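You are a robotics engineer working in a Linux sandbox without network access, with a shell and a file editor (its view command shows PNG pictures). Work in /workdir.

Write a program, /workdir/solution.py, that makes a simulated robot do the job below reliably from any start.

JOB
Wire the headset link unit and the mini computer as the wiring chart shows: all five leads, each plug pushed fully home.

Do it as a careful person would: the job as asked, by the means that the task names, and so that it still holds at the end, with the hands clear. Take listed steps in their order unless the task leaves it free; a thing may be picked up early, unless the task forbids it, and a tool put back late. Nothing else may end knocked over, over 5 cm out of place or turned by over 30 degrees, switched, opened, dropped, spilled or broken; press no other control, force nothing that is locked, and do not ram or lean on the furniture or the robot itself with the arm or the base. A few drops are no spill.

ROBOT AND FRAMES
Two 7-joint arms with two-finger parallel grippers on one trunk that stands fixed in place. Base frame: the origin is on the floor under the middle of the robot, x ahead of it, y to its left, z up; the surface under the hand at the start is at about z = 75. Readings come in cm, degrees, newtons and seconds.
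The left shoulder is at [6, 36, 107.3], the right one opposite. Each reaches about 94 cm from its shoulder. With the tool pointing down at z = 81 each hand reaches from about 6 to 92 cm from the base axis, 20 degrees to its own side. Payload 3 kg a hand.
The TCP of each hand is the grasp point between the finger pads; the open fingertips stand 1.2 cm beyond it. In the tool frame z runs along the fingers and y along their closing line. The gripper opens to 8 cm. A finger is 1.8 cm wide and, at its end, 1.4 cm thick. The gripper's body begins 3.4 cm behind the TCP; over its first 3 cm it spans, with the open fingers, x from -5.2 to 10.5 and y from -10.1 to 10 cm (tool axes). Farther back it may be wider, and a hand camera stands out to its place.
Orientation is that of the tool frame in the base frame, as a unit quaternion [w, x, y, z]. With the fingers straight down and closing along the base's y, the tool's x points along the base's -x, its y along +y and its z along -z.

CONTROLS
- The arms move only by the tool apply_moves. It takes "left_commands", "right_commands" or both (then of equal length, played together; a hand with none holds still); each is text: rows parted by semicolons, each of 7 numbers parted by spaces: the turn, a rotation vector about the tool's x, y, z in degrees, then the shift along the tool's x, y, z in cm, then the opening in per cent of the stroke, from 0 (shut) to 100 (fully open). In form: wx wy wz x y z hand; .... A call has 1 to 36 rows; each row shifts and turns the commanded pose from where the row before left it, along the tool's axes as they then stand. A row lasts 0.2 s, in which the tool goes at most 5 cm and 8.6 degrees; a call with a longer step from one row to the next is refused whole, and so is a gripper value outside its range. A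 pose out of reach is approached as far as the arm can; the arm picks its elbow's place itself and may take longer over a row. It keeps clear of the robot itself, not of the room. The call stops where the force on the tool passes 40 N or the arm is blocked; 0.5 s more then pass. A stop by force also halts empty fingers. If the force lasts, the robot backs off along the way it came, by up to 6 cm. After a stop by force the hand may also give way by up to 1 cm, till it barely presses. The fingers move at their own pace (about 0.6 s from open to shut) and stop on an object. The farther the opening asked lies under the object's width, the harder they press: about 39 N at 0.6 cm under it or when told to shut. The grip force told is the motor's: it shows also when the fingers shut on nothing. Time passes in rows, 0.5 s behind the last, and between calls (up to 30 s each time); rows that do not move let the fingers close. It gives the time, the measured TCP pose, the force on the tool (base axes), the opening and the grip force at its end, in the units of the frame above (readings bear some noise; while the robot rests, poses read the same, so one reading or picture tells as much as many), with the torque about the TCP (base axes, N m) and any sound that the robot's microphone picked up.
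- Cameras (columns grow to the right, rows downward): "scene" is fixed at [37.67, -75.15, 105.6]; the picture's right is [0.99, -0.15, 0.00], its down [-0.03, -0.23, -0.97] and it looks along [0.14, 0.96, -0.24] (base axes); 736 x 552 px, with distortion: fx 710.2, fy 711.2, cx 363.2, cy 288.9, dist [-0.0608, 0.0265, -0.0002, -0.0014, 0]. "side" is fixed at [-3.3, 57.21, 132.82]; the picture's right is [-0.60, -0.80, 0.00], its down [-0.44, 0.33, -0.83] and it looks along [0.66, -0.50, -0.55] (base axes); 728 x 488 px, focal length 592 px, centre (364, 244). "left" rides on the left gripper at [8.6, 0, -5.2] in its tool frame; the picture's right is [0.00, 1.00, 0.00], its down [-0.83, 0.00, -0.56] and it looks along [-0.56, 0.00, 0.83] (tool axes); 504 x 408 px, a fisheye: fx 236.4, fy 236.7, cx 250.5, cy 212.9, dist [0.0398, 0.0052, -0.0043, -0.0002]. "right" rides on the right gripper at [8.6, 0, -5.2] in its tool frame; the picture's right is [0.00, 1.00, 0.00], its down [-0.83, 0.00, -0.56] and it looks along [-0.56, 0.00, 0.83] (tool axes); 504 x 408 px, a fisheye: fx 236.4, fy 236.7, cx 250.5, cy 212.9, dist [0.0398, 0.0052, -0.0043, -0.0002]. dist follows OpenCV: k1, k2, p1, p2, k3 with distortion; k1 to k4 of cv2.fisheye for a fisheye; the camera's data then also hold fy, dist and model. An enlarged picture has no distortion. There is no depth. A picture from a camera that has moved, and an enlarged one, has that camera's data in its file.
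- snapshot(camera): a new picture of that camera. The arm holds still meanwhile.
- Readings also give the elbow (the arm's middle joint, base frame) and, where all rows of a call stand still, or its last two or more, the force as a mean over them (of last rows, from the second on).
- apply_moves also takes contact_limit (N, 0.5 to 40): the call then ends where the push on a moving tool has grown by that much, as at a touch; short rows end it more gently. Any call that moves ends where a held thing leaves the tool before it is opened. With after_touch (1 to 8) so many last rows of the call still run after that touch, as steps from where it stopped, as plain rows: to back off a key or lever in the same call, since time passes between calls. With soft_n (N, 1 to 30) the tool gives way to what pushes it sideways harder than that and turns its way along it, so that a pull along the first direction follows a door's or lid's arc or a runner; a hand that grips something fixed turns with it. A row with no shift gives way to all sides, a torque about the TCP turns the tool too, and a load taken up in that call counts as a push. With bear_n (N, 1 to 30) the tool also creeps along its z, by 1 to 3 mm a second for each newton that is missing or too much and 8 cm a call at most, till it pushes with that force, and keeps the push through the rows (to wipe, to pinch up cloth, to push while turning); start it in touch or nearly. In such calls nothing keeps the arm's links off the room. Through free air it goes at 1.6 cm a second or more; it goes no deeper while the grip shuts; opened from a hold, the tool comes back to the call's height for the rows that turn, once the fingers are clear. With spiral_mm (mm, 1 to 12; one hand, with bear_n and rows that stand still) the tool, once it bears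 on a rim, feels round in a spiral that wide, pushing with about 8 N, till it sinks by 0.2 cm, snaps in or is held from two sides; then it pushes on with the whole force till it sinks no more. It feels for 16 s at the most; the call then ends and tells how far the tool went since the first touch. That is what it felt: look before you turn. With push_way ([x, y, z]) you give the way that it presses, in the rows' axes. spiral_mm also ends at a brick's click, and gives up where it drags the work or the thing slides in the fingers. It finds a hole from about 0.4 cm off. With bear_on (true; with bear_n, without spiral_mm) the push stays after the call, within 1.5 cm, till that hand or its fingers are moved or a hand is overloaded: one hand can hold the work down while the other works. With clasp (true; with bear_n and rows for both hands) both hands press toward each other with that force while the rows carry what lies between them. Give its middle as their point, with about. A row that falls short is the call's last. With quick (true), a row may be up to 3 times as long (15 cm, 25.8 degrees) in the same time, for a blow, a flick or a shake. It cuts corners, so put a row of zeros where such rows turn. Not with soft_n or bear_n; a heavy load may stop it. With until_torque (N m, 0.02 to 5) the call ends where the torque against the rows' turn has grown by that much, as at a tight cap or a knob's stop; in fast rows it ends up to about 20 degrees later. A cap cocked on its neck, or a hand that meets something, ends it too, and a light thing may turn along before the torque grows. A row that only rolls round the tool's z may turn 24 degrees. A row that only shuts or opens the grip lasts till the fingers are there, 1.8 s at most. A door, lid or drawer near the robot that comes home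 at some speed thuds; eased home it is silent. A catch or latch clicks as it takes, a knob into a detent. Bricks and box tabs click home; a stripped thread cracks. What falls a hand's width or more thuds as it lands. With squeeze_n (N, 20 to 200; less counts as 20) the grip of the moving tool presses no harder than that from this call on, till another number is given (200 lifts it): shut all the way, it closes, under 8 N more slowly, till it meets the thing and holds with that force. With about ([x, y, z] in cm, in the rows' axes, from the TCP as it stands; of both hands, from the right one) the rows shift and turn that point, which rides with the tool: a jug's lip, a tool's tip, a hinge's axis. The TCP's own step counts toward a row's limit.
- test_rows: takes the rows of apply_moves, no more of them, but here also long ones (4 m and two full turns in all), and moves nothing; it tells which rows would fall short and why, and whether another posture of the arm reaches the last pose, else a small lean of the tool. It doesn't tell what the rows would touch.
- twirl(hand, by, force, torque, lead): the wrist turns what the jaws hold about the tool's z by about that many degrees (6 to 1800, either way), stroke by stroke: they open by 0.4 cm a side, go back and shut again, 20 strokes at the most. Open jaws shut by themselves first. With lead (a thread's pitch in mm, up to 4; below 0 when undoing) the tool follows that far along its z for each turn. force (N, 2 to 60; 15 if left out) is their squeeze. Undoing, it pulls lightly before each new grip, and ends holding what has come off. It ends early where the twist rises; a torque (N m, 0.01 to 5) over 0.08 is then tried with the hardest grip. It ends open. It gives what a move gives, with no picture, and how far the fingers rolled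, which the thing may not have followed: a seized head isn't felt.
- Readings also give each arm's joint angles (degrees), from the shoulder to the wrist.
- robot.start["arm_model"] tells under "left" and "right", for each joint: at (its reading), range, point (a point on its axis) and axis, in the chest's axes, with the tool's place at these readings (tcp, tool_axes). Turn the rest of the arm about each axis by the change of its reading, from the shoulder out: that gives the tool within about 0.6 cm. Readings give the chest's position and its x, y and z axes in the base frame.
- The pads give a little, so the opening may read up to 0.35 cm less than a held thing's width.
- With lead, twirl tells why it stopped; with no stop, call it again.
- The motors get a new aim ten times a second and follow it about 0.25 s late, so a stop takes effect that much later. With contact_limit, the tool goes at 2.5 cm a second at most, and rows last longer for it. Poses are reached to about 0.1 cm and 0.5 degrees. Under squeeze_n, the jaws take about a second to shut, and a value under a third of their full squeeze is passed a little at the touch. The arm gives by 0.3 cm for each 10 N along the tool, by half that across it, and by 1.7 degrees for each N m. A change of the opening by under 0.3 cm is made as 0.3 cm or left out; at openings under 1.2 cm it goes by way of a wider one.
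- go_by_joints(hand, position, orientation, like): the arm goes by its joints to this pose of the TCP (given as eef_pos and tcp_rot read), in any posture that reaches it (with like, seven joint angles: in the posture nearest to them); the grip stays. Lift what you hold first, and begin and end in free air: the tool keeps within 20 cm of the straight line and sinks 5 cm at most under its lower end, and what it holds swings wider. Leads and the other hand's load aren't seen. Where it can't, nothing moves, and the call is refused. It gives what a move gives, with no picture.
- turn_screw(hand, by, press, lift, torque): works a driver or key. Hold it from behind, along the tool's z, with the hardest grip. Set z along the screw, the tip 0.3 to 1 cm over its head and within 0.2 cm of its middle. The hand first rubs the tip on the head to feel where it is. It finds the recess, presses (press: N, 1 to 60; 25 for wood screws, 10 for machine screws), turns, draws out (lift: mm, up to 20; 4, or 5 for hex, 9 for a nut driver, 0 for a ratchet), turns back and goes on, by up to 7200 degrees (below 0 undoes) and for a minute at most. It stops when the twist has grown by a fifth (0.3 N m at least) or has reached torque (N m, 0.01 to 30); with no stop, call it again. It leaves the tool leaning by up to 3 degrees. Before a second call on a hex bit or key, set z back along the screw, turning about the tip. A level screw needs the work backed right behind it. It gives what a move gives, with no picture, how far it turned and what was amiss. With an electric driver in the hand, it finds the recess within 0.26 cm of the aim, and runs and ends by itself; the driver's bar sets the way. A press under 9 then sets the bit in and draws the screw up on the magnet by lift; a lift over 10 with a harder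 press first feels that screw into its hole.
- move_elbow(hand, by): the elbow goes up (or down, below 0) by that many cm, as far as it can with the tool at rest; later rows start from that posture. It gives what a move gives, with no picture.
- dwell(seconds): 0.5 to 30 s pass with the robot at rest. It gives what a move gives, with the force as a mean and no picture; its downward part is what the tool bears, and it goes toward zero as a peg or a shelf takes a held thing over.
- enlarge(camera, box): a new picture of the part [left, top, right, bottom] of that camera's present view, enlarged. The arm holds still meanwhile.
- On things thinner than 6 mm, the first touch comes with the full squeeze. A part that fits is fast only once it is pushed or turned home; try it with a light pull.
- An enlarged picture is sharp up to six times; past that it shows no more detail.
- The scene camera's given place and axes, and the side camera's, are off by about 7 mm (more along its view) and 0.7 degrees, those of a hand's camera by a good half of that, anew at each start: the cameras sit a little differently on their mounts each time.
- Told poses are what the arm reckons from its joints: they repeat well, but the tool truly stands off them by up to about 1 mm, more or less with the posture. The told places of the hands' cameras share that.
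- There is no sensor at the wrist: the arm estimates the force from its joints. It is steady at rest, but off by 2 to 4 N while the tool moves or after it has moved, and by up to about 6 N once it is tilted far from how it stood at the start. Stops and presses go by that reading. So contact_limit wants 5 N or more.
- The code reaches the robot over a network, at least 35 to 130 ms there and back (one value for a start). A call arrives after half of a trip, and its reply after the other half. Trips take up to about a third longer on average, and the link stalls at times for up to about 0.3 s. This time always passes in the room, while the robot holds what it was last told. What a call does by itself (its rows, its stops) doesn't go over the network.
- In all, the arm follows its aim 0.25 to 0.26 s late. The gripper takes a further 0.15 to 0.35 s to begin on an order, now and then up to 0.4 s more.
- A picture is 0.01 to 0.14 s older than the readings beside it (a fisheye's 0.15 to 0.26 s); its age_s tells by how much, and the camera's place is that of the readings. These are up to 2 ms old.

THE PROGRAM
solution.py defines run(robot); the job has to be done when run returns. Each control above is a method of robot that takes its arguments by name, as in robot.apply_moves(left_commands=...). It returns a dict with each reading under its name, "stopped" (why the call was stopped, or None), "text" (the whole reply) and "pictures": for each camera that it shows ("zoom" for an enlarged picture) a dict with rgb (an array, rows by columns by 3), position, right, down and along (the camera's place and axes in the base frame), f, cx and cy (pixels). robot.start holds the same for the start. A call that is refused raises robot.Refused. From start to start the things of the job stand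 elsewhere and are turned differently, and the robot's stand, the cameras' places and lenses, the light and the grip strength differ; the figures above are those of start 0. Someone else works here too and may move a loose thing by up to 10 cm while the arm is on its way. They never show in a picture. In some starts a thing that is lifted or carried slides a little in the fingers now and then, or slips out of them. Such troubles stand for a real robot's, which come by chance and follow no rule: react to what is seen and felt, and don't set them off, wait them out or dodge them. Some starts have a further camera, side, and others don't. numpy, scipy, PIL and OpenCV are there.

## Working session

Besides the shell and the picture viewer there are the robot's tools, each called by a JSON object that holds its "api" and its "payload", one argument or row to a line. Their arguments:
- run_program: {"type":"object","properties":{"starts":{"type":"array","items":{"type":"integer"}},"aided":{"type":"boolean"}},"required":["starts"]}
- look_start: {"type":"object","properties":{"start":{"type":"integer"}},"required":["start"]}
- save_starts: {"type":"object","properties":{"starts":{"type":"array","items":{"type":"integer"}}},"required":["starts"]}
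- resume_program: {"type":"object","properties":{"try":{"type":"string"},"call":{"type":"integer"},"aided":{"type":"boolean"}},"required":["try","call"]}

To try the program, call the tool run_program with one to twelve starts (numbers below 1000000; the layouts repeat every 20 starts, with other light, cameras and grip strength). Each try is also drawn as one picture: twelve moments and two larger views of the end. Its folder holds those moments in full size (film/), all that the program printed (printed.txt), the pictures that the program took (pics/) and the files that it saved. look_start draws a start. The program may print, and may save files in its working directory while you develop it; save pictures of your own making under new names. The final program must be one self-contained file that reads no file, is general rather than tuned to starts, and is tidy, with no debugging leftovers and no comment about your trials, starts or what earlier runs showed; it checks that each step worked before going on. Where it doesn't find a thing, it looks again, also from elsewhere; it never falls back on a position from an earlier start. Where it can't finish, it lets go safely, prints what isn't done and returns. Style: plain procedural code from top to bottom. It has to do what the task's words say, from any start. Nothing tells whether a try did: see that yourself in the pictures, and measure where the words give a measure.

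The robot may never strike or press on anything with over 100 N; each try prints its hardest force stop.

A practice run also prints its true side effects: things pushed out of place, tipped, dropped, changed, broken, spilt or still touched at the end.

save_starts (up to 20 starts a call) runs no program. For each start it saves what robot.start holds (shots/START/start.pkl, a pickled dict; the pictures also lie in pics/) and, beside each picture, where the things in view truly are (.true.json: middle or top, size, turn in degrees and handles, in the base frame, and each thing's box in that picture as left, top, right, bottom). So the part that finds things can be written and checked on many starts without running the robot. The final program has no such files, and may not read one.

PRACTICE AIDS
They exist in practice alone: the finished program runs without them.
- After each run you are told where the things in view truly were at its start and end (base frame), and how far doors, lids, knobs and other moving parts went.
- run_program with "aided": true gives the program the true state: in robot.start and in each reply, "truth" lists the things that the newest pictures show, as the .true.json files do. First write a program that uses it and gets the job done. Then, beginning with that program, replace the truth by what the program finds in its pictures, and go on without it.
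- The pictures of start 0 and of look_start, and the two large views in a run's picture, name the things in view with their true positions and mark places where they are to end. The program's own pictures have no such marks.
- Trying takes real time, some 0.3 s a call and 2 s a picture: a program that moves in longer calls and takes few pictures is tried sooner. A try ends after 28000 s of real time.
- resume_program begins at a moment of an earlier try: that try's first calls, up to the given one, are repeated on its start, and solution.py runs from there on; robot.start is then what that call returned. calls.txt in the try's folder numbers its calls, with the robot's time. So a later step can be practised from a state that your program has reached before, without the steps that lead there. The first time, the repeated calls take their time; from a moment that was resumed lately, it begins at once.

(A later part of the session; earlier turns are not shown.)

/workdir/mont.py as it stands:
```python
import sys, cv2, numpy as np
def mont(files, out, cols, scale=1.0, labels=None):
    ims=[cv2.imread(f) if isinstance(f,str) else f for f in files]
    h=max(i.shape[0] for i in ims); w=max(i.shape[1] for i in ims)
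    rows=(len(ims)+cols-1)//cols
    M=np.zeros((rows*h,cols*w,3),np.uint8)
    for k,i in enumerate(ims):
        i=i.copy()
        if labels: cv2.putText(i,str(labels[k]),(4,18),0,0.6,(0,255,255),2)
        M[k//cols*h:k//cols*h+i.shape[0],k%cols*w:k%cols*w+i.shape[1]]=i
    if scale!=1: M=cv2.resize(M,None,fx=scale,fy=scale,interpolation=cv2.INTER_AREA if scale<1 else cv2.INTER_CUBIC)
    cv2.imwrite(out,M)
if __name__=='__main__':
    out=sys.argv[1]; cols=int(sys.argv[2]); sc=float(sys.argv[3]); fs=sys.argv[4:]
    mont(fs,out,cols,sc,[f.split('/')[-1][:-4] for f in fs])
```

```bash
cd /workdir; mkdir -p src; cat > src/00_head.py <<'E'
"""Wire the headset link unit and the mini computer as the wiring chart shows.

Lengths are in cm, angles in degrees, forces in newtons. Once the row of devices is found, all work is done in the
row's frame: x = 0 on the device fronts (the leads lie at x < 0), y along the row to the left, z = 0 on the table.
A pose is [x, y, z, yaw, tilt, roll]; with a positive tilt the fingers point forward and down.
"""
import cv2
import numpy as np
from scipy.optimize import least_squares
from scipy.spatial.transform import Rotation

# The devices from left to right: right edge, left edge, height, colour.
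DEVICES = {
    "supply": (26.8, 35.2, 7.5, (45, 48, 55)),
    "link": (10.3, 24.7, 7.5, (150, 165, 175)),
    "computer": (-13.9, 8.3, 8.0, (62, 72, 86)),
    "switch": (-25.8, -15.8, 7.5, (35, 58, 100)),
    "speaker": (-34.9, -27.7, 13.0, (38, 40, 44)),
}
DEVICE_DEPTH = 8.0
TABLE_COLOUR = (105, 112, 114)

# The sockets from left to right: place along the row, width and height of the opening (no height: round).
SOCKETS = {
    "supply OUT": (31.0, 0.65, None),
    "link POWER": (22.1, 0.65, None),
    "link VIDEO": (17.5, 1.52, 0.56),
    "link DATA": (12.9, 1.32, 0.56),
    "computer VIDEO": (6.0, 1.52, 0.56),
    "computer HEADSET": (1.6, 1.32, 0.56),
    "computer PRINTER": (-2.8, 1.32, 0.56),
    "computer NETWORK": (-7.2, 1.29, 0.89),
    "computer SOUND": (-11.6, 0.44, None),
    "switch DESK": (-18.5, 1.29, 0.89),
    "switch UPLINK": (-23.1, 1.29, 0.89),
    "speaker IN": (-31.3, 0.44, None),
}
SOCKET_HEIGHT = 4.2

# The leads: hue, and the width, height and pin length of their plugs.
LEADS = {
    "red": (-2.0, 1.3, 1.3, 1.0),
    "purple": (-101.0, 2.1, 1.2, 0.9),
    "blue": (-138.0, 1.8, 1.1, 0.9),
    "yellow": (51.0, 1.6, 1.4, 1.3),
    "green": (144.0, 1.2, 1.2, 1.4),
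}
BODY_LENGTH = 3.0
BODY_ROUNDING = 0.22
SLEEVE_LENGTH = 1.0

FINGERS_DOWN = np.diag([-1.0, 1.0, -1.0])
CAMERA_PLACE = np.array([8.6, 0.0, -5.2])
SIDES = {"left": 1.0, "right": -1.0}
E
cat > src/10_motion.py <<'E'


# ---------------------------------------------------------------- moving

def turn(yaw, pitch=0.0, roll=0.0):
    """Axes of a thing whose x is swung left by yaw and raised by pitch."""
    return Rotation.from_euler("ZYX", [yaw, -pitch, roll], degrees=True).as_matrix()


def angles_of(axes):
    yaw, pitch, roll = Rotation.from_matrix(axes).as_euler("ZYX", degrees=True)
    return np.array([yaw, -pitch, roll])


def tool_axes(pose):
    return turn(*pose[3:]) @ FINGERS_DOWN


def shifted(pose, x=0.0, y=0.0, z=0.0):
    return np.asarray(pose, float) + [x, y, z, 0, 0, 0]


def backed_off(pose, distance):
    """The pose drawn back along the fingers."""
    return shifted(pose, *(-distance * tool_axes(pose)[:, 2]))


def read_pose(job, hand):
    origin, axes = job["frame"][hand]
    w, x, y, z = job["reply"][hand + "_tcp_rot"]
    tool = axes.T @ Rotation.from_quat([x, y, z, w]).as_matrix()
    return np.r_[axes.T @ (job["reply"][hand + "_eef_pos"] - origin), angles_of(tool @ FINGERS_DOWN)]


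def read_force(job, hand):
    return job["frame"][hand][1].T @ job["reply"][hand + "_wrist_force"]


def set_frame(job, hand, origin, yaw):
    """From now on this hand reckons in the given frame."""
    old_origin, old_axes = job["frame"][hand]
    aim, axes = job["aim"][hand], turn(yaw)
    job["aim"][hand] = np.r_[axes.T @ (old_origin + old_axes @ aim[:3] - origin),
                             angles_of(axes.T @ old_axes @ turn(*aim[3:]))]
    job["frame"][hand] = (np.array(origin, float), axes)


def send_rows(job, hand, poses, **options):
    """One call that leads the hand through the poses, a row for each."""
    rows, before = [], job["aim"][hand]
    for pose in poses:
        axes = tool_axes(before)
        spin = Rotation.from_matrix(axes.T @ tool_axes(pose)).as_rotvec(degrees=True)
        numbers = [*spin, *(axes.T @ (pose[:3] - before[:3])), job["opening"][hand] / 8.0 * 100]
        rows.append(" ".join("%.4f" % number for number in numbers))
        before = pose
    job["reply"] = job["robot"].apply_moves(**{hand + "_commands": "; ".join(rows)}, **options)
    job["snapped"] = job["snapped"] or "snap" in job["reply"]["text"]
    job["aim"][hand] = read_pose(job, hand) if job["reply"]["stopped"] else before
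    return not job["reply"]["stopped"]


def move(job, hand, *waypoints, step=4.5, rest=0, **options):
    """Go through the waypoints on straight lines and stand for `rest` rows. False if the move was stopped."""
    poses, before = [], job["aim"][hand]
    for waypoint in waypoints:
        change = np.asarray(waypoint, float) - before
        count = int(np.ceil(max(np.linalg.norm(change[:3]) / step, np.abs(change[3:]).sum() / 8.0, 1)))
        poses += [before + change * (k + 1) / count for k in range(count)]
        before = poses[-1]
    poses += [before] * rest
    return all(send_rows(job, hand, poses[k:k + 36], **options) for k in range(0, len(poses), 36))


def set_opening(job, hand, opening):
    job["opening"][hand] = opening
    move(job, hand, job["aim"][hand])
    return job["reply"][hand + "_grip_width"]


def viewing_pose(camera_place, yaw, tilt):
    """The pose that brings the hand's camera to a place."""
    pose = np.array([0, 0, 0, yaw, tilt, 0], float)
    return shifted(pose, *(camera_place - tool_axes(pose) @ CAMERA_PLACE))
E
cat > src/20_camera.py <<'E'


# ---------------------------------------------------------------- pictures

def make_view(picture, frame, mount):
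    """A picture with its camera put into a frame and corrected by the error of the camera's mount."""
    origin, frame_axes = frame
    axes = np.array([picture["right"], picture["down"], picture["along"]], float).T
    place = np.asarray(picture["position"], float) + axes @ mount[:3]
    axes = axes @ Rotation.from_rotvec(mount[3:], degrees=True).as_matrix()
    return {"picture": picture, "rgb": picture["rgb"], "place": frame_axes.T @ (place - origin),
            "axes": frame_axes.T @ axes, "centre": np.array([picture["cx"], picture["cy"]], float),
            "focal": np.array([picture["f"], picture.get("fy", picture["f"])], float),
            "fisheye": picture["dist"] if picture.get("model") == "fisheye" else None}


def project(view, points):
    local = (np.asarray(points, float) - view["place"]) @ view["axes"]
    if view["fisheye"] is None:
        return view["centre"] + view["focal"] * local[..., :2] / np.maximum(local[..., 2:], 1e-3)
    radius = np.linalg.norm(local[..., :2], axis=-1, keepdims=True) + 1e-9
    angle = np.arctan2(radius, local[..., 2:])
    bent = angle * (1 + sum(k * angle ** (2 * n + 2) for n, k in enumerate(view["fisheye"])))
    return view["centre"] + view["focal"] * local[..., :2] / radius * bent


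def sight_lines(view, pixels):
    """Directions of an enlarged picture's pixels."""
    flat = (pixels - view["centre"]) / view["focal"]
    lines = np.concatenate([flat, np.ones_like(flat[..., :1])], -1) @ view["axes"].T
    return lines / np.linalg.norm(lines, axis=-1, keepdims=True)


def sample(image, pixels, outside=0.0):
    """The image's values at a grid (rows by columns by 2) of pixel places."""
    return cv2.remap(image, np.ascontiguousarray(pixels, np.float32), None, cv2.INTER_LINEAR,
                     borderMode=cv2.BORDER_CONSTANT, borderValue=(outside,) * 4)


def plane_grid(corner, across, down, width, height, cell):
    a, b = np.meshgrid(np.arange(round(width / cell)) * cell, np.arange(round(height / cell)) * cell)
    return np.asarray(corner, float) + a[..., None] * across + b[..., None] * down


def snapshot(job, hand):
    picture = job["robot"].snapshot(camera=hand)["pictures"][hand]
    return make_view(picture, job["frame"][hand], job["mount"][hand])


def look(job, hand, points):
    """An enlarged picture, from the resting hand's camera, of the part of its view that holds the points."""
    lens = job["robot"].start["pictures"][hand]
    pose = read_pose(job, hand)
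    tool = tool_axes(pose)
    view = make_view(lens, job["frame"][hand], job["mount"][hand])
    view["place"], view["axes"] = pose[:3] + tool @ CAMERA_PLACE, tool @ job["camera axes"][hand]
    pixels = project(view, points)
    size = np.array(lens["rgb"].shape[1::-1])
    half = np.clip(np.ptp(pixels, axis=0).max() / 2, 42, size.min() / 2)
    middle = np.clip((pixels.min(0) + pixels.max(0)) / 2, half, size - half)
    box = [int(round(edge)) for edge in (*(middle - half), *(middle + half))]
    picture = job["robot"].enlarge(camera=hand, box=box)["pictures"]["zoom"]
    return make_view(picture, job["frame"][hand], job["mount"][hand])


def around(point, radius):
    return np.asarray(point, float) + radius * np.vstack([np.eye(3), -np.eye(3)])
E
cat > src/30_row.py <<'E'


# ---------------------------------------------------------------- the row of devices

def row_pattern():
    """Points on the devices and on the table round them, with their colours."""
    points, colours = [], []
    for right, left, height, colour in DEVICES.values():
        for y in np.arange(right + 0.6, left - 0.5, 1.2):
            points += [(x, y, height) for x in (0.6, 3.0, 5.0, DEVICE_DEPTH - 1.0)]
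            points += [(0, y, z) for z in (0.6, 2.8, height - 0.6)]
            points += [(x, y, 0) for x in (-0.7, -1.5, -3.0, -5.0)]
            colours += [colour] * 7 + [TABLE_COLOUR] * 4
    return np.array(points, float), np.array(colours, float)


def find_row(views, table):
    """Rough place (x, y in the base frame) of the row's origin in wide views, and how well the row fits there."""
    points, colours = row_pattern()
    wanted = np.log(colours)
    wanted = wanted - 0.5 * wanted.mean(1, keepdims=True)
    best, score = np.array([65.0, 0.0]), -1.0
    for reach, pitch in ((25.0, 1.25), (1.5, 0.25)):
        offsets = np.arange(-reach, reach + 0.01, pitch)
        places = np.array([(best[0] + dx, best[1] + dy, table) for dx in offsets for dy in offsets])
        scores = np.zeros(len(places))
        for view in views:
            seen = sample(view["rgb"], project(view, places[:, None] + points)).astype(float)
            weight = (seen.sum(2, keepdims=True) > 25) + 1e-6
            seen = np.log(seen + 5)
            seen = seen - 0.5 * seen.mean(2, keepdims=True)
            a = seen - (seen * weight).sum(1, keepdims=True) / weight.sum(1, keepdims=True)
            b = wanted - (wanted * weight).sum(1, keepdims=True) / weight.sum(1, keepdims=True)
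            fit = (a * b * weight).sum((1, 2)) / np.sqrt((a * a * weight).sum((1, 2)) * (b * b * weight).sum((1, 2)) + 1e-9)
            scores += fit * np.sqrt(weight.mean((1, 2))) / len(views)
        best, score = places[scores.argmax(), :2], scores.max()
    return best, score


def socket_place(name):
    return np.array([0.0, SOCKETS[name][0], SOCKET_HEIGHT])


def socket_template(name, cell):
    """A socket as it looks from straight ahead: a black opening in a light rim on its device's front."""
    _, width, height = SOCKETS[name]
    a, b = np.meshgrid(*(np.arange(-n, n + 1) * cell for n in (int((width / 2 + 0.4) / cell),
                                                               int(((height or width) / 2 + 0.4) / cell))))
    outside = np.hypot(a, b) - width / 2 if height is None else np.maximum(abs(a) - width / 2, abs(b) - height / 2)
    front = (np.mean(DEVICES[name.split()[0]][3]) - 25) / 95
    template = np.clip(outside / cell + 0.5, 0, 1) + (front - 1) * np.clip((outside - 0.09) / cell + 0.5, 0, 1)
    return cv2.GaussianBlur(template.astype(np.float32), (0, 0), 0.04 / cell)


def socket_matches(view, name, reach, cell):
    """How well the socket matches at each shift (down, right) of up to `reach` from its place; None if out of view."""
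    template = socket_template(name, cell)
    height, width = np.array(template.shape) * cell + 2 * reach
    corner = socket_place(name) + [0, (width - cell) / 2, (height - cell) / 2]
    pixels = project(view, plane_grid(corner, np.array([0, -1, 0]), np.array([0, 0, -1]), width, height, cell))
    if pixels.min() < 0 or (pixels > np.array(view["rgb"].shape[1::-1]) - 1).any():
        return None
    return cv2.matchTemplate(sample(view["rgb"].astype(np.float32).mean(2), pixels), template, cv2.TM_CCOEFF_NORMED)


def find_sockets(view, reach, cell=0.02):
    """The pixels of the sockets in a view. The sockets first vote on a common shift, then each is taken by itself."""
    matches = {name: socket_matches(view, name, reach, cell) for name in SOCKETS}
    matches = {name: match for name, match in matches.items() if match is not None}
    if not matches:
        return {}
    near = int(0.25 / cell)
    votes = sum(cv2.dilate(np.maximum(match, 0) ** 3, np.ones((near, near))) + 0.1 * match for match in matches.values())
    top, left = np.maximum(np.array(np.unravel_index(votes.argmax(), votes.shape)) - near, 1)
    found = {}
    for name, match in matches.items():
        window = match[top:min(top + 2 * near + 1, len(match) - 1), left:min(left + 2 * near + 1, len(match) - 1)]
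        r, c = np.array(np.unravel_index(window.argmax(), window.shape)) + (top, left)
        if match[r, c] < 0.72 or match[r, c] < match[r - 1:r + 2, c - 1:c + 2].max():
            continue
        down, right = ((p[0] - p[2]) / (2 * (p[0] - 2 * p[1] + p[2]) - 1e-9) for p in (match[r - 1:r + 2, c], match[r, c - 1:c + 2]))
        found[name] = project(view, socket_place(name) + [0, reach - (c + right) * cell, reach - (r + down) * cell])
    return found


def fit_row(job, hand, views, sightings):
    """Fit the row's frame and the camera's mount to the sighted sockets. Gives the typical miss in cm."""
    def misses(values):
        out = []
        for view, found in zip(views, sightings):
            view = make_view(view["picture"], (values[:3], turn(values[3])), values[4:])
            for name, pixel in found.items():
                distance = np.linalg.norm(socket_place(name) - view["place"])
                out += list((project(view, socket_place(name)) - pixel) / view["focal"] * distance / 0.015)
        return np.r_[out, values[4:7] / 0.25, values[7:] / 0.3, values[3] / 2.0]

    origin, axes = job["frame"][hand]
    fit = least_squares(misses, np.r_[origin, angles_of(axes)[0], job["mount"][hand]], loss="soft_l1")
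    set_frame(job, hand, fit.x[:3], fit.x[3])
    job["mount"][hand] = fit.x[4:]
    return np.median(np.abs(fit.fun[:-7])) * 0.015


def survey_sockets(job, hand):
    """Look at this hand's half of the sockets from several sides; that fixes both the row and the camera."""
    side = SIDES[hand]
    stations = [(25, 0, 22), (14, 25, 22), (17, 0, 48), (19, -25, 22), (12, 0, 0), (6, 0, 22)]
    spare = [(20, 10, 35), (10, -10, 35), (26, 0, 40)]
    views, sightings = [], []
    for number, (y, yaw, tilt) in enumerate(stations + spare):
        target = np.array([0, side * y, SOCKET_HEIGHT])
        camera = target + 21 * turn(side * yaw, 90 - 24 - tilt) @ [-1, 0, 0] * [1, 1, -1]
        move(job, hand, viewing_pose(camera, side * yaw, tilt), rest=3)
        views.append(look(job, hand, around(target, 11)))
        sightings.append(find_sockets(views[-1], 0.5 if sum(map(len, sightings)) > 5 else 1.5))
        if not any(sightings):
            continue
        miss = fit_row(job, hand, views, sightings)
        if sum(len(found) >= 2 for found in sightings) >= len(stations) and miss < 0.03:
            return True
    return False
E
cat > mk.sh <<'E'
#!/bin/bash
# mk.sh [dev tail]
cd /workdir; cat src/[0-9]*.py > core.py; if [ -n "$1" ]; then cat core.py $1 > solution.py; else cp core.py solution.py; fi; python3 -m py_compile solution.py
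E
chmod +x mk.sh; ./mk.sh; cat > t_row.py <<'E'
from core import *
import pickle,time
I=(np.zeros(3),np.eye(3))
for i in range(20):
    d=pickle.load(open(f'shots/{i}/start.pkl','rb'))
    t=time.time()
    vs=[make_view(d['pictures'][h],I,np.zeros(6)) for h in SIDES]
    print(i,find_row(vs,75.0),[find_row([v],75.0) for v in vs],round(time.time()-t,1))
E
python3 t_row.py
```

```text
0 (array([66.5,  5. ]), np.float64(0.8327712275171889)) [(array([66.75,  5.5 ]), np.float64(0.8652924450642303)), (array([66.  ,  4.75]), np.float64(0.8668507461922105))] 1.1
1 (array([66.75, -4.5 ]), np.float64(0.7386370763894685)) [(array([67. , -4.5]), np.float64(0.6602775114747998)), (array([66.75, -4.5 ]), np.float64(0.8177268500093476))] 1.0
2 (array([61.25,  5.  ]), np.float64(0.8423348709654788)) [(array([61.5 ,  5.25]), np.float64(0.8346635123526991)), (array([61.25,  5.  ]), np.float64(0.8584267189913081))] 1.1
3 (array([61.5 , -4.75]), np.float64(0.7523784703217313)) [(array([61.5 , -4.25]), np.float64(0.791534114115645)), (array([61.25, -5.  ]), np.float64(0.7519736530065))] 1.0
4 (array([56.25,  5.5 ]), np.float64(0.7725138284954729)) [(array([56.  ,  5.75]), np.float64(0.7306246365316915)), (array([56.25,  5.  ]), np.float64(0.8411316741294965))] 1.1
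5 (array([56.75,  0.75]), np.float64(0.8039780239469441)) [(array([56.5,  1. ]), np.float64(0.7315322396828208)), (array([56.75,  0.75]), np.float64(0.8829828345157819))] 1.0
6 (array([57.25, -4.25]), np.float64(0.753081142378851)) [(array([56.75, -5.  ]), np.float64(0.7798667869383279)), (array([57.25, -4.25]), np.float64(0.7522483009860015))] 1.1
7 (array([67. , -4.5]), np.float64(0.8187695256868168)) [(array([66.5, -4.5]), np.float64(0.827401498521876)), (array([67., -4.]), np.float64(0.8314866600786393))] 1.0
8 (array([71.5, -0.5]), np.float64(0.7865310632899276)) [(array([71.75,  0.5 ]), np.float64(0.841778351275851)), (array([70.75, -1.25]), np.float64(0.8067399417464666))] 1.1
9 (array([61.75, -4.25]), np.float64(0.8892025041212455)) [(array([61.75, -4.25]), np.float64(0.8637963694249547)), (array([61.75, -4.  ]), np.float64(0.9216418653207014))] 1.0
10 (array([61.75,  6.  ]), np.float64(0.7478871904345648)) [(array([60.75,  6.  ]), np.float64(0.8425509165916567)), (array([62.,  6.]), np.float64(0.7725785712034137))] 1.1
11 (array([66.5, -4. ]), np.float64(0.7758631853575403)) [(array([66.75, -4.25]), np.float64(0.7530246449210136)), (array([66.25, -4.25]), np.float64(0.83525261532388))] 1.0
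12 (array([66.5, 10.5]), np.float64(0.7666075466551148)) [(array([66.75, 11.  ]), np.float64(0.7991039209686548)), (array([66.25, 10.5 ]), np.float64(0.7788118515133559))] 1.1
13 (array([71.75, 10.  ]), np.float64(0.780163748979086)) [(array([71.5 , 10.25]), np.float64(0.8246659734545554)), (array([72.25, 10.  ]), np.float64(0.7652149089672391))] 1.0
14 (array([61.5, -4. ]), np.float64(0.8348777857008096)) [(array([61.5, -4. ]), np.float64(0.8844914912330797)), (array([61.  , -4.75]), np.float64(0.8085110640817236))] 1.1
15 (array([57. ,  0.5]), np.float64(0.7461996521127099)) [(array([57.  ,  0.75]), np.float64(0.7788541707933038)), (array([57. ,  0.5]), np.float64(0.7175342030155057))] 1.0
16 (array([66.75, -4.25]), np.float64(0.7938461605108934)) [(array([66. , -4.5]), np.float64(0.7442383241151292)), (array([66.75, -3.75]), np.float64(0.8960855857903874))] 1.1
17 (array([61.75,  0.25]), np.float64(0.8214673431526957)) [(array([62.,  0.]), np.float64(0.7816226242247171)), (array([61.75,  0.75]), np.float64(0.8814003159267051))] 1.0
18 (array([56.75,  0.25]), np.float64(0.785933501413584)) [(array([56.5 ,  0.75]), np.float64(0.8118253359625202)), (array([56.75,  0.25]), np.float64(0.7865707464565932))] 1.1
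19 (array([66.75, -4.75]), np.float64(0.84471042020132)) [(array([66.75, -4.75]), np.float64(0.8479091030462778)), (array([66.75, -4.5 ]), np.float64(0.8417954292435326))] 1.0
```

```bash
cd /workdir; python3 - <<'E'
s=open('src/30_row.py').read()
s=s.replace("camera = target + 21 * turn(side * yaw, 90 - 24 - tilt) @ [-1, 0, 0] * [1, 1, -1]","camera = target - 21 * turn(side * yaw, tilt - 66)[:, 0]")
open('src/30_row.py','w').write(s)
E
cat > dev1.py <<'E'


import pickle
def run(robot):
    job = {"robot": robot, "reply": robot.start, "snapped": False, "aim": {}, "frame": {}, "mount": {}, "opening": {}, "camera axes": {}}
    for hand in SIDES:
        job["frame"][hand] = (np.zeros(3), np.eye(3))
        job["mount"][hand] = np.zeros(6)
        job["opening"][hand] = 8.0
        job["aim"][hand] = read_pose(job, hand)
        job["camera axes"][hand] = tool_axes(job["aim"][hand]).T @ make_view(robot.start["pictures"][hand], job["frame"][hand], np.zeros(6))["axes"]
    place, score = find_row([make_view(robot.start["pictures"][h], job["frame"][h], np.zeros(6)) for h in SIDES], 75.0)
    for hand in SIDES:
        set_frame(job, hand, [*place, 75.0], 0)
    park = lambda h: np.array([-18, SIDES[h] * 38, 30, 0, 0, 0.0])
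    move(job, "right", park("right"))
    D = {}
    fit0 = fit_row
    def fit1(job, hand, views, sightings):
        m = fit0(job, hand, views, sightings)
        D[hand + "cal"] = (views, sightings)
        return m
    globals()["fit_row"] = fit1
    for hand in SIDES:
        ok = survey_sockets(job, hand)
        v, sg = D[hand + "cal"]
        print(hand, ok, [len(x) for x in sg], job["frame"][hand][0].round(3), angles_of(job["frame"][hand][1]).round(3)[0], job["mount"][hand].round(2), round(fit0(job, hand, v, sg), 4))
        views = []
        for k, y in enumerate((-2, 9, 20, 31)):
            y *= SIDES[hand]
            move(job, hand, viewing_pose(np.array([-19 + 4 * (-1) ** k, y, 27]), 0, -12), rest=3)
            views.append(look(job, hand, [[x, y + dy, 0] for x in (-33, 2) for dy in (-12, 12)]))
        D[hand] = views
        if hand == "left":
            move(job, hand, viewing_pose(np.array([-18, 0, 30]), 0, 35), rest=3)
            D["chart"] = look(job, hand, [[20, y, z] for y in (-27, 27) for z in (8, 36)])
        move(job, hand, park(hand))
    D["frame"] = job["frame"]; D["mount"] = job["mount"]
    pickle.dump(D, open("scan.pkl", "wb"))
E
./mk.sh dev1.py
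```

```text
(no output)
```

{"api": "run_program", "payload": {
  "starts": [3,7],
  "aided": true
}}

```text
start 3: the program ran to its end; ended at 64 s after 45 calls; force stops 0; side effects: none; picture: runs/008_start3/film.png
truly, at the start (base frame, cm): red lead middle [42.6, 27.5, 75.3]; red plug middle [53.8, 29.0, 75.6], turned -98.0 degrees; red plug middle [52.9, 22.8, 75.6], turned -98.0 degrees; purple lead middle [38.2, 11.9, 75.3]; purple plug middle [49.3, 13.9, 75.6], turned -96.0 degrees; purple plug middle [48.7, 7.7, 75.6], turned -96.0 degrees; blue lead middle [44.6, -10.9, 75.9]; blue plug middle [55.7, -10.1, 75.5], turned -103.0 degrees; blue plug middle [54.3, -16.2, 75.5], turned -103.0 degrees; yellow lead middle [34.1, -7.0, 75.3]; yellow plug middle [45.4, -8.6, 75.7], turned -114.0 degrees; yellow plug middle [42.9, -14.2, 75.7], turned -114.0 degrees; green lead middle [32.2, -22.7, 75.2]; green plug middle [43.7, -22.0, 75.6], turned -102.0 degrees; green plug middle [42.4, -28.0, 75.6], turned -102.0 degrees; sorter panel middle [56.0, -52.6, 81.1], turned 0.0 degrees
truly, at the end (base frame, cm): red lead middle [42.6, 27.5, 75.3]; red plug middle [53.8, 29.0, 75.6], turned -98.0 degrees; red plug middle [52.9, 22.8, 75.6], turned -98.0 degrees; purple lead middle [38.2, 11.9, 75.3]; purple plug middle [49.3, 13.9, 75.6], turned -96.0 degrees; purple plug middle [48.7, 7.7, 75.6], turned -96.0 degrees; blue lead middle [44.6, -10.9, 75.9]; blue plug middle [55.7, -10.1, 75.5], turned -103.0 degrees; blue plug middle [54.3, -16.2, 75.5], turned -103.0 degrees; yellow lead middle [34.1, -7.0, 75.3]; yellow plug middle [45.4, -8.6, 75.7], turned -114.0 degrees; yellow plug middle [42.9, -14.2, 75.7], turned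 -114.0 degrees; green lead middle [32.2, -22.7, 75.2]; green plug middle [43.7, -22.0, 75.6], turned -102.0 degrees; green plug middle [42.4, -28.0, 75.6], turned -102.0 degrees; sorter panel middle [56.0, -52.6, 81.1], turned 0.0 degrees
left True [3, 4, 3, 3, 5, 5] [61.484 -4.518 74.916] 0.14 [-0.01  0.24 -0.31 -0.06  0.    0.23] 0.0057
right True [3, 4, 4, 4, 5, 6] [61.472 -4.835 75.034] 0.086 [-0.52  0.5  -0.43 -0.16  0.28 -0.57] 0.0125

start 7: the program ran to its end; ended at 61 s after 45 calls; force stops 0; side effects: none; picture: runs/008_start7/film.png
truly, at the start (base frame, cm): red lead middle [43.3, 21.6, 75.3]; red plug middle [52.7, 27.8, 75.6], turned -72.0 degrees; red plug middle [54.6, 21.9, 75.6], turned -72.0 degrees; purple lead middle [39.6, 2.5, 75.2]; purple plug middle [50.7, 4.1, 75.6], turned -98.0 degrees; purple plug middle [49.9, -2.1, 75.6], turned -98.0 degrees; blue lead middle [48.5, -1.6, 75.3]; blue plug middle [58.1, 4.8, 75.5], turned -80.0 degrees; blue plug middle [59.2, -1.3, 75.5], turned -80.0 degrees; yellow lead middle [50.3, -18.3, 75.3]; yellow plug middle [58.7, -10.6, 75.7], turned -64.0 degrees; yellow plug middle [61.5, -16.1, 75.7], turned -65.0 degrees; green lead middle [46.3, -26.6, 75.4]; green plug middle [57.5, -25.8, 75.6], turned -97.0 degrees; green plug middle [57.0, -28.0, 75.6], turned -86.0 degrees; sorter panel middle [61.0, -52.6, 81.1], turned 0.0 degrees
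truly, at the end (base frame, cm): red lead middle [43.3, 21.6, 75.3]; red plug middle [52.7, 27.8, 75.6], turned -72.0 degrees; red plug middle [54.6, 21.9, 75.6], turned -72.0 degrees; purple lead middle [39.6, 2.5, 75.2]; purple plug middle [50.7, 4.1, 75.6], turned -98.0 degrees; purple plug middle [49.9, -2.1, 75.6], turned -98.0 degrees; blue lead middle [48.5, -1.6, 75.3]; blue plug middle [58.1, 4.8, 75.5], turned -80.0 degrees; blue plug middle [59.2, -1.3, 75.5], turned -80.0 degrees; yellow lead middle [50.3, -18.3, 75.3]; yellow plug middle [58.7, -10.6, 75.7], turned -64.0 degrees; yellow plug middle [61.5, -16.1, 75.7], turned -65.0 degrees; green lead middle [46.3, -26.6, 75.4]; green plug middle [57.5, -25.8, 75.6], turned -97.0 degrees; green plug middle [57.0, -28.0, 75.6], turned -86.0 degrees; sorter panel middle [61.0, -52.6, 81.1], turned 0.0 degrees
left True [2, 4, 3, 3, 5, 5] [66.562 -4.618 74.883] 0.062 [ 0.14 -0.31  0.22 -0.37 -0.17 -0.32] 0.0069
right True [3, 4, 4, 4, 5, 6] [66.53  -4.468 75.123] -0.317 [-0.   -0.3   0.01  0.04 -0.16 -0.  ] 0.0099
```

```bash
cd /workdir; ls -d runs/*; python3 mont.py v/a.png 6 0.6 $(ls runs/008*/pics/*zoom.png)
```

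```text
runs/002_start0
runs/003_start0
runs/004_start0
runs/005_start0
runs/006_start0
runs/007_start0
runs/008_start3
runs/008_start7
```

View /workdir/v/a.png

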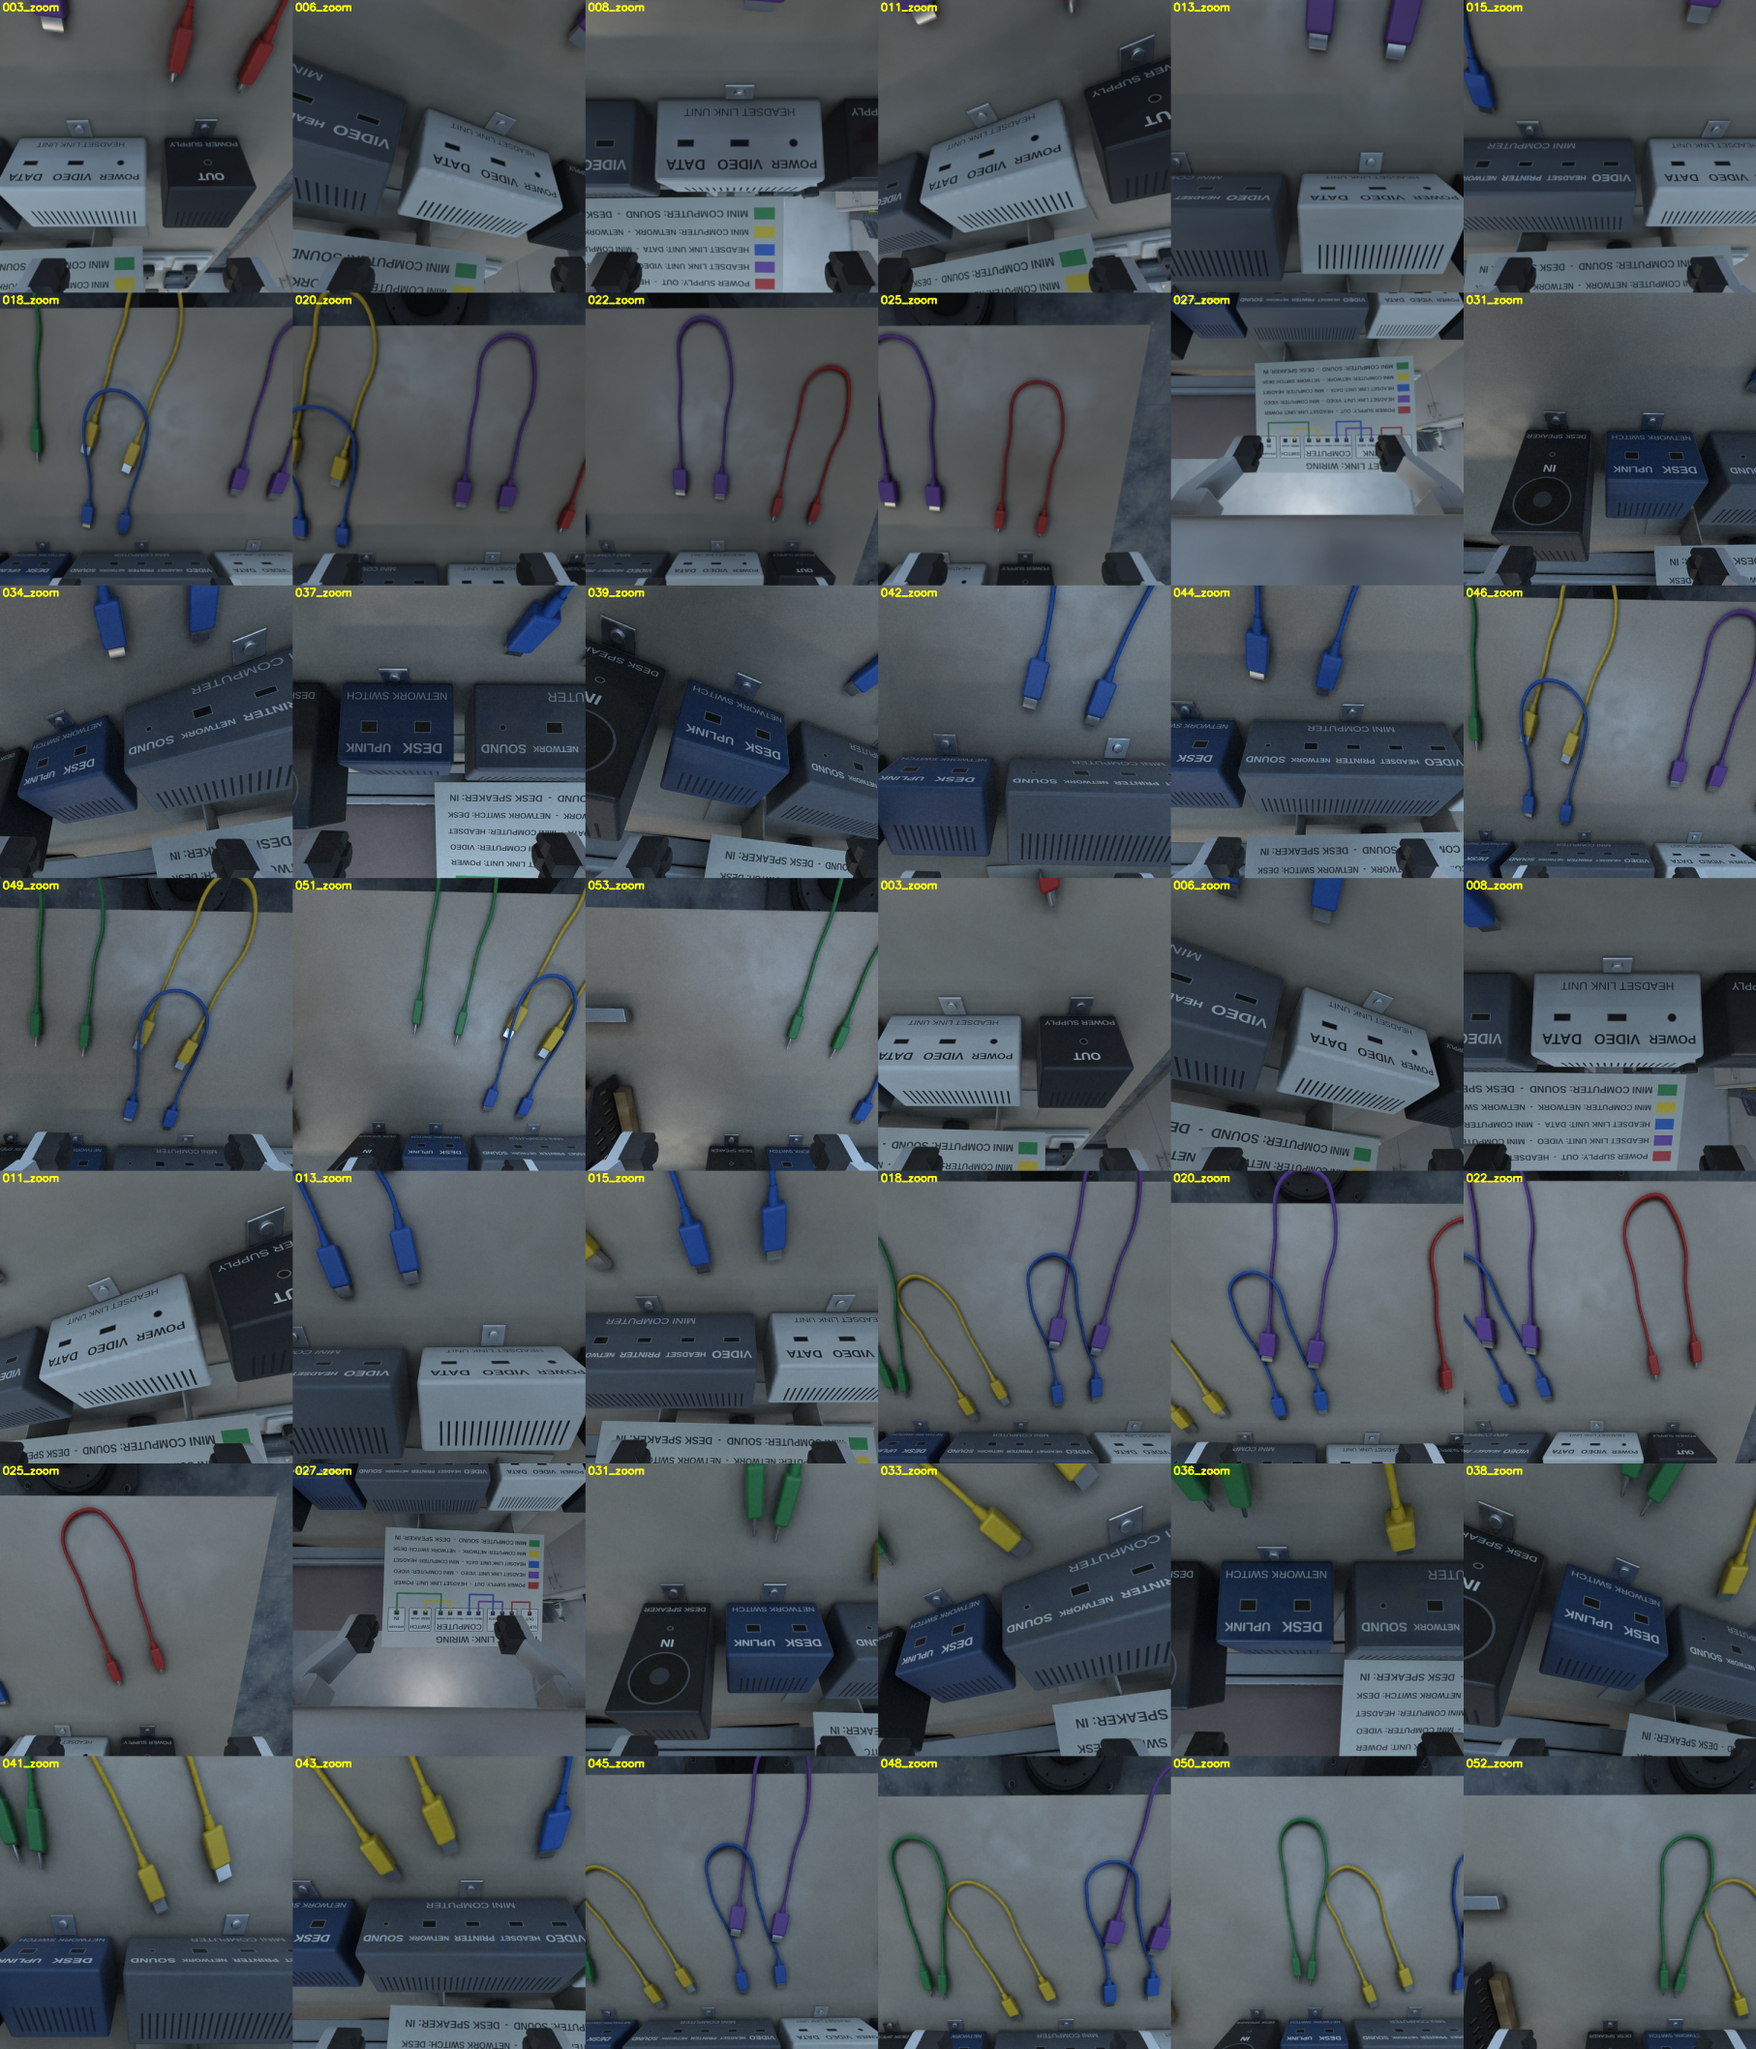

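```bash
cd /workdir; python3 - <<'E'
s=open('dev1.py').read()
s=s.replace("""        D[hand] = views
""","""        D[hand] = views
        D[hand+"pads"] = []
        for op in (1.0, 5.0):
            job["opening"][hand] = op
            move(job, hand, [-20, SIDES[hand] * 20, 22, 0, -25, 0], rest=5)
            pose = read_pose(job, hand)
            D[hand+"pads"].append((look(job, hand, around(pose[:3], 2 + op / 2)), pose, job["reply"][hand + "_grip_width"]))
        job["opening"][hand] = 8.0
""")
s=s.replace("viewing_pose(np.array([-18, 0, 30]), 0, 35)","viewing_pose(np.array([-14, 0, 36]), 0, 50)")
s=s.replace("for z in (8, 36)]","for z in (12, 36)]")
open('dev1.py','w').write(s)
E
./mk.sh dev1.py
```

```text
(no output)
```

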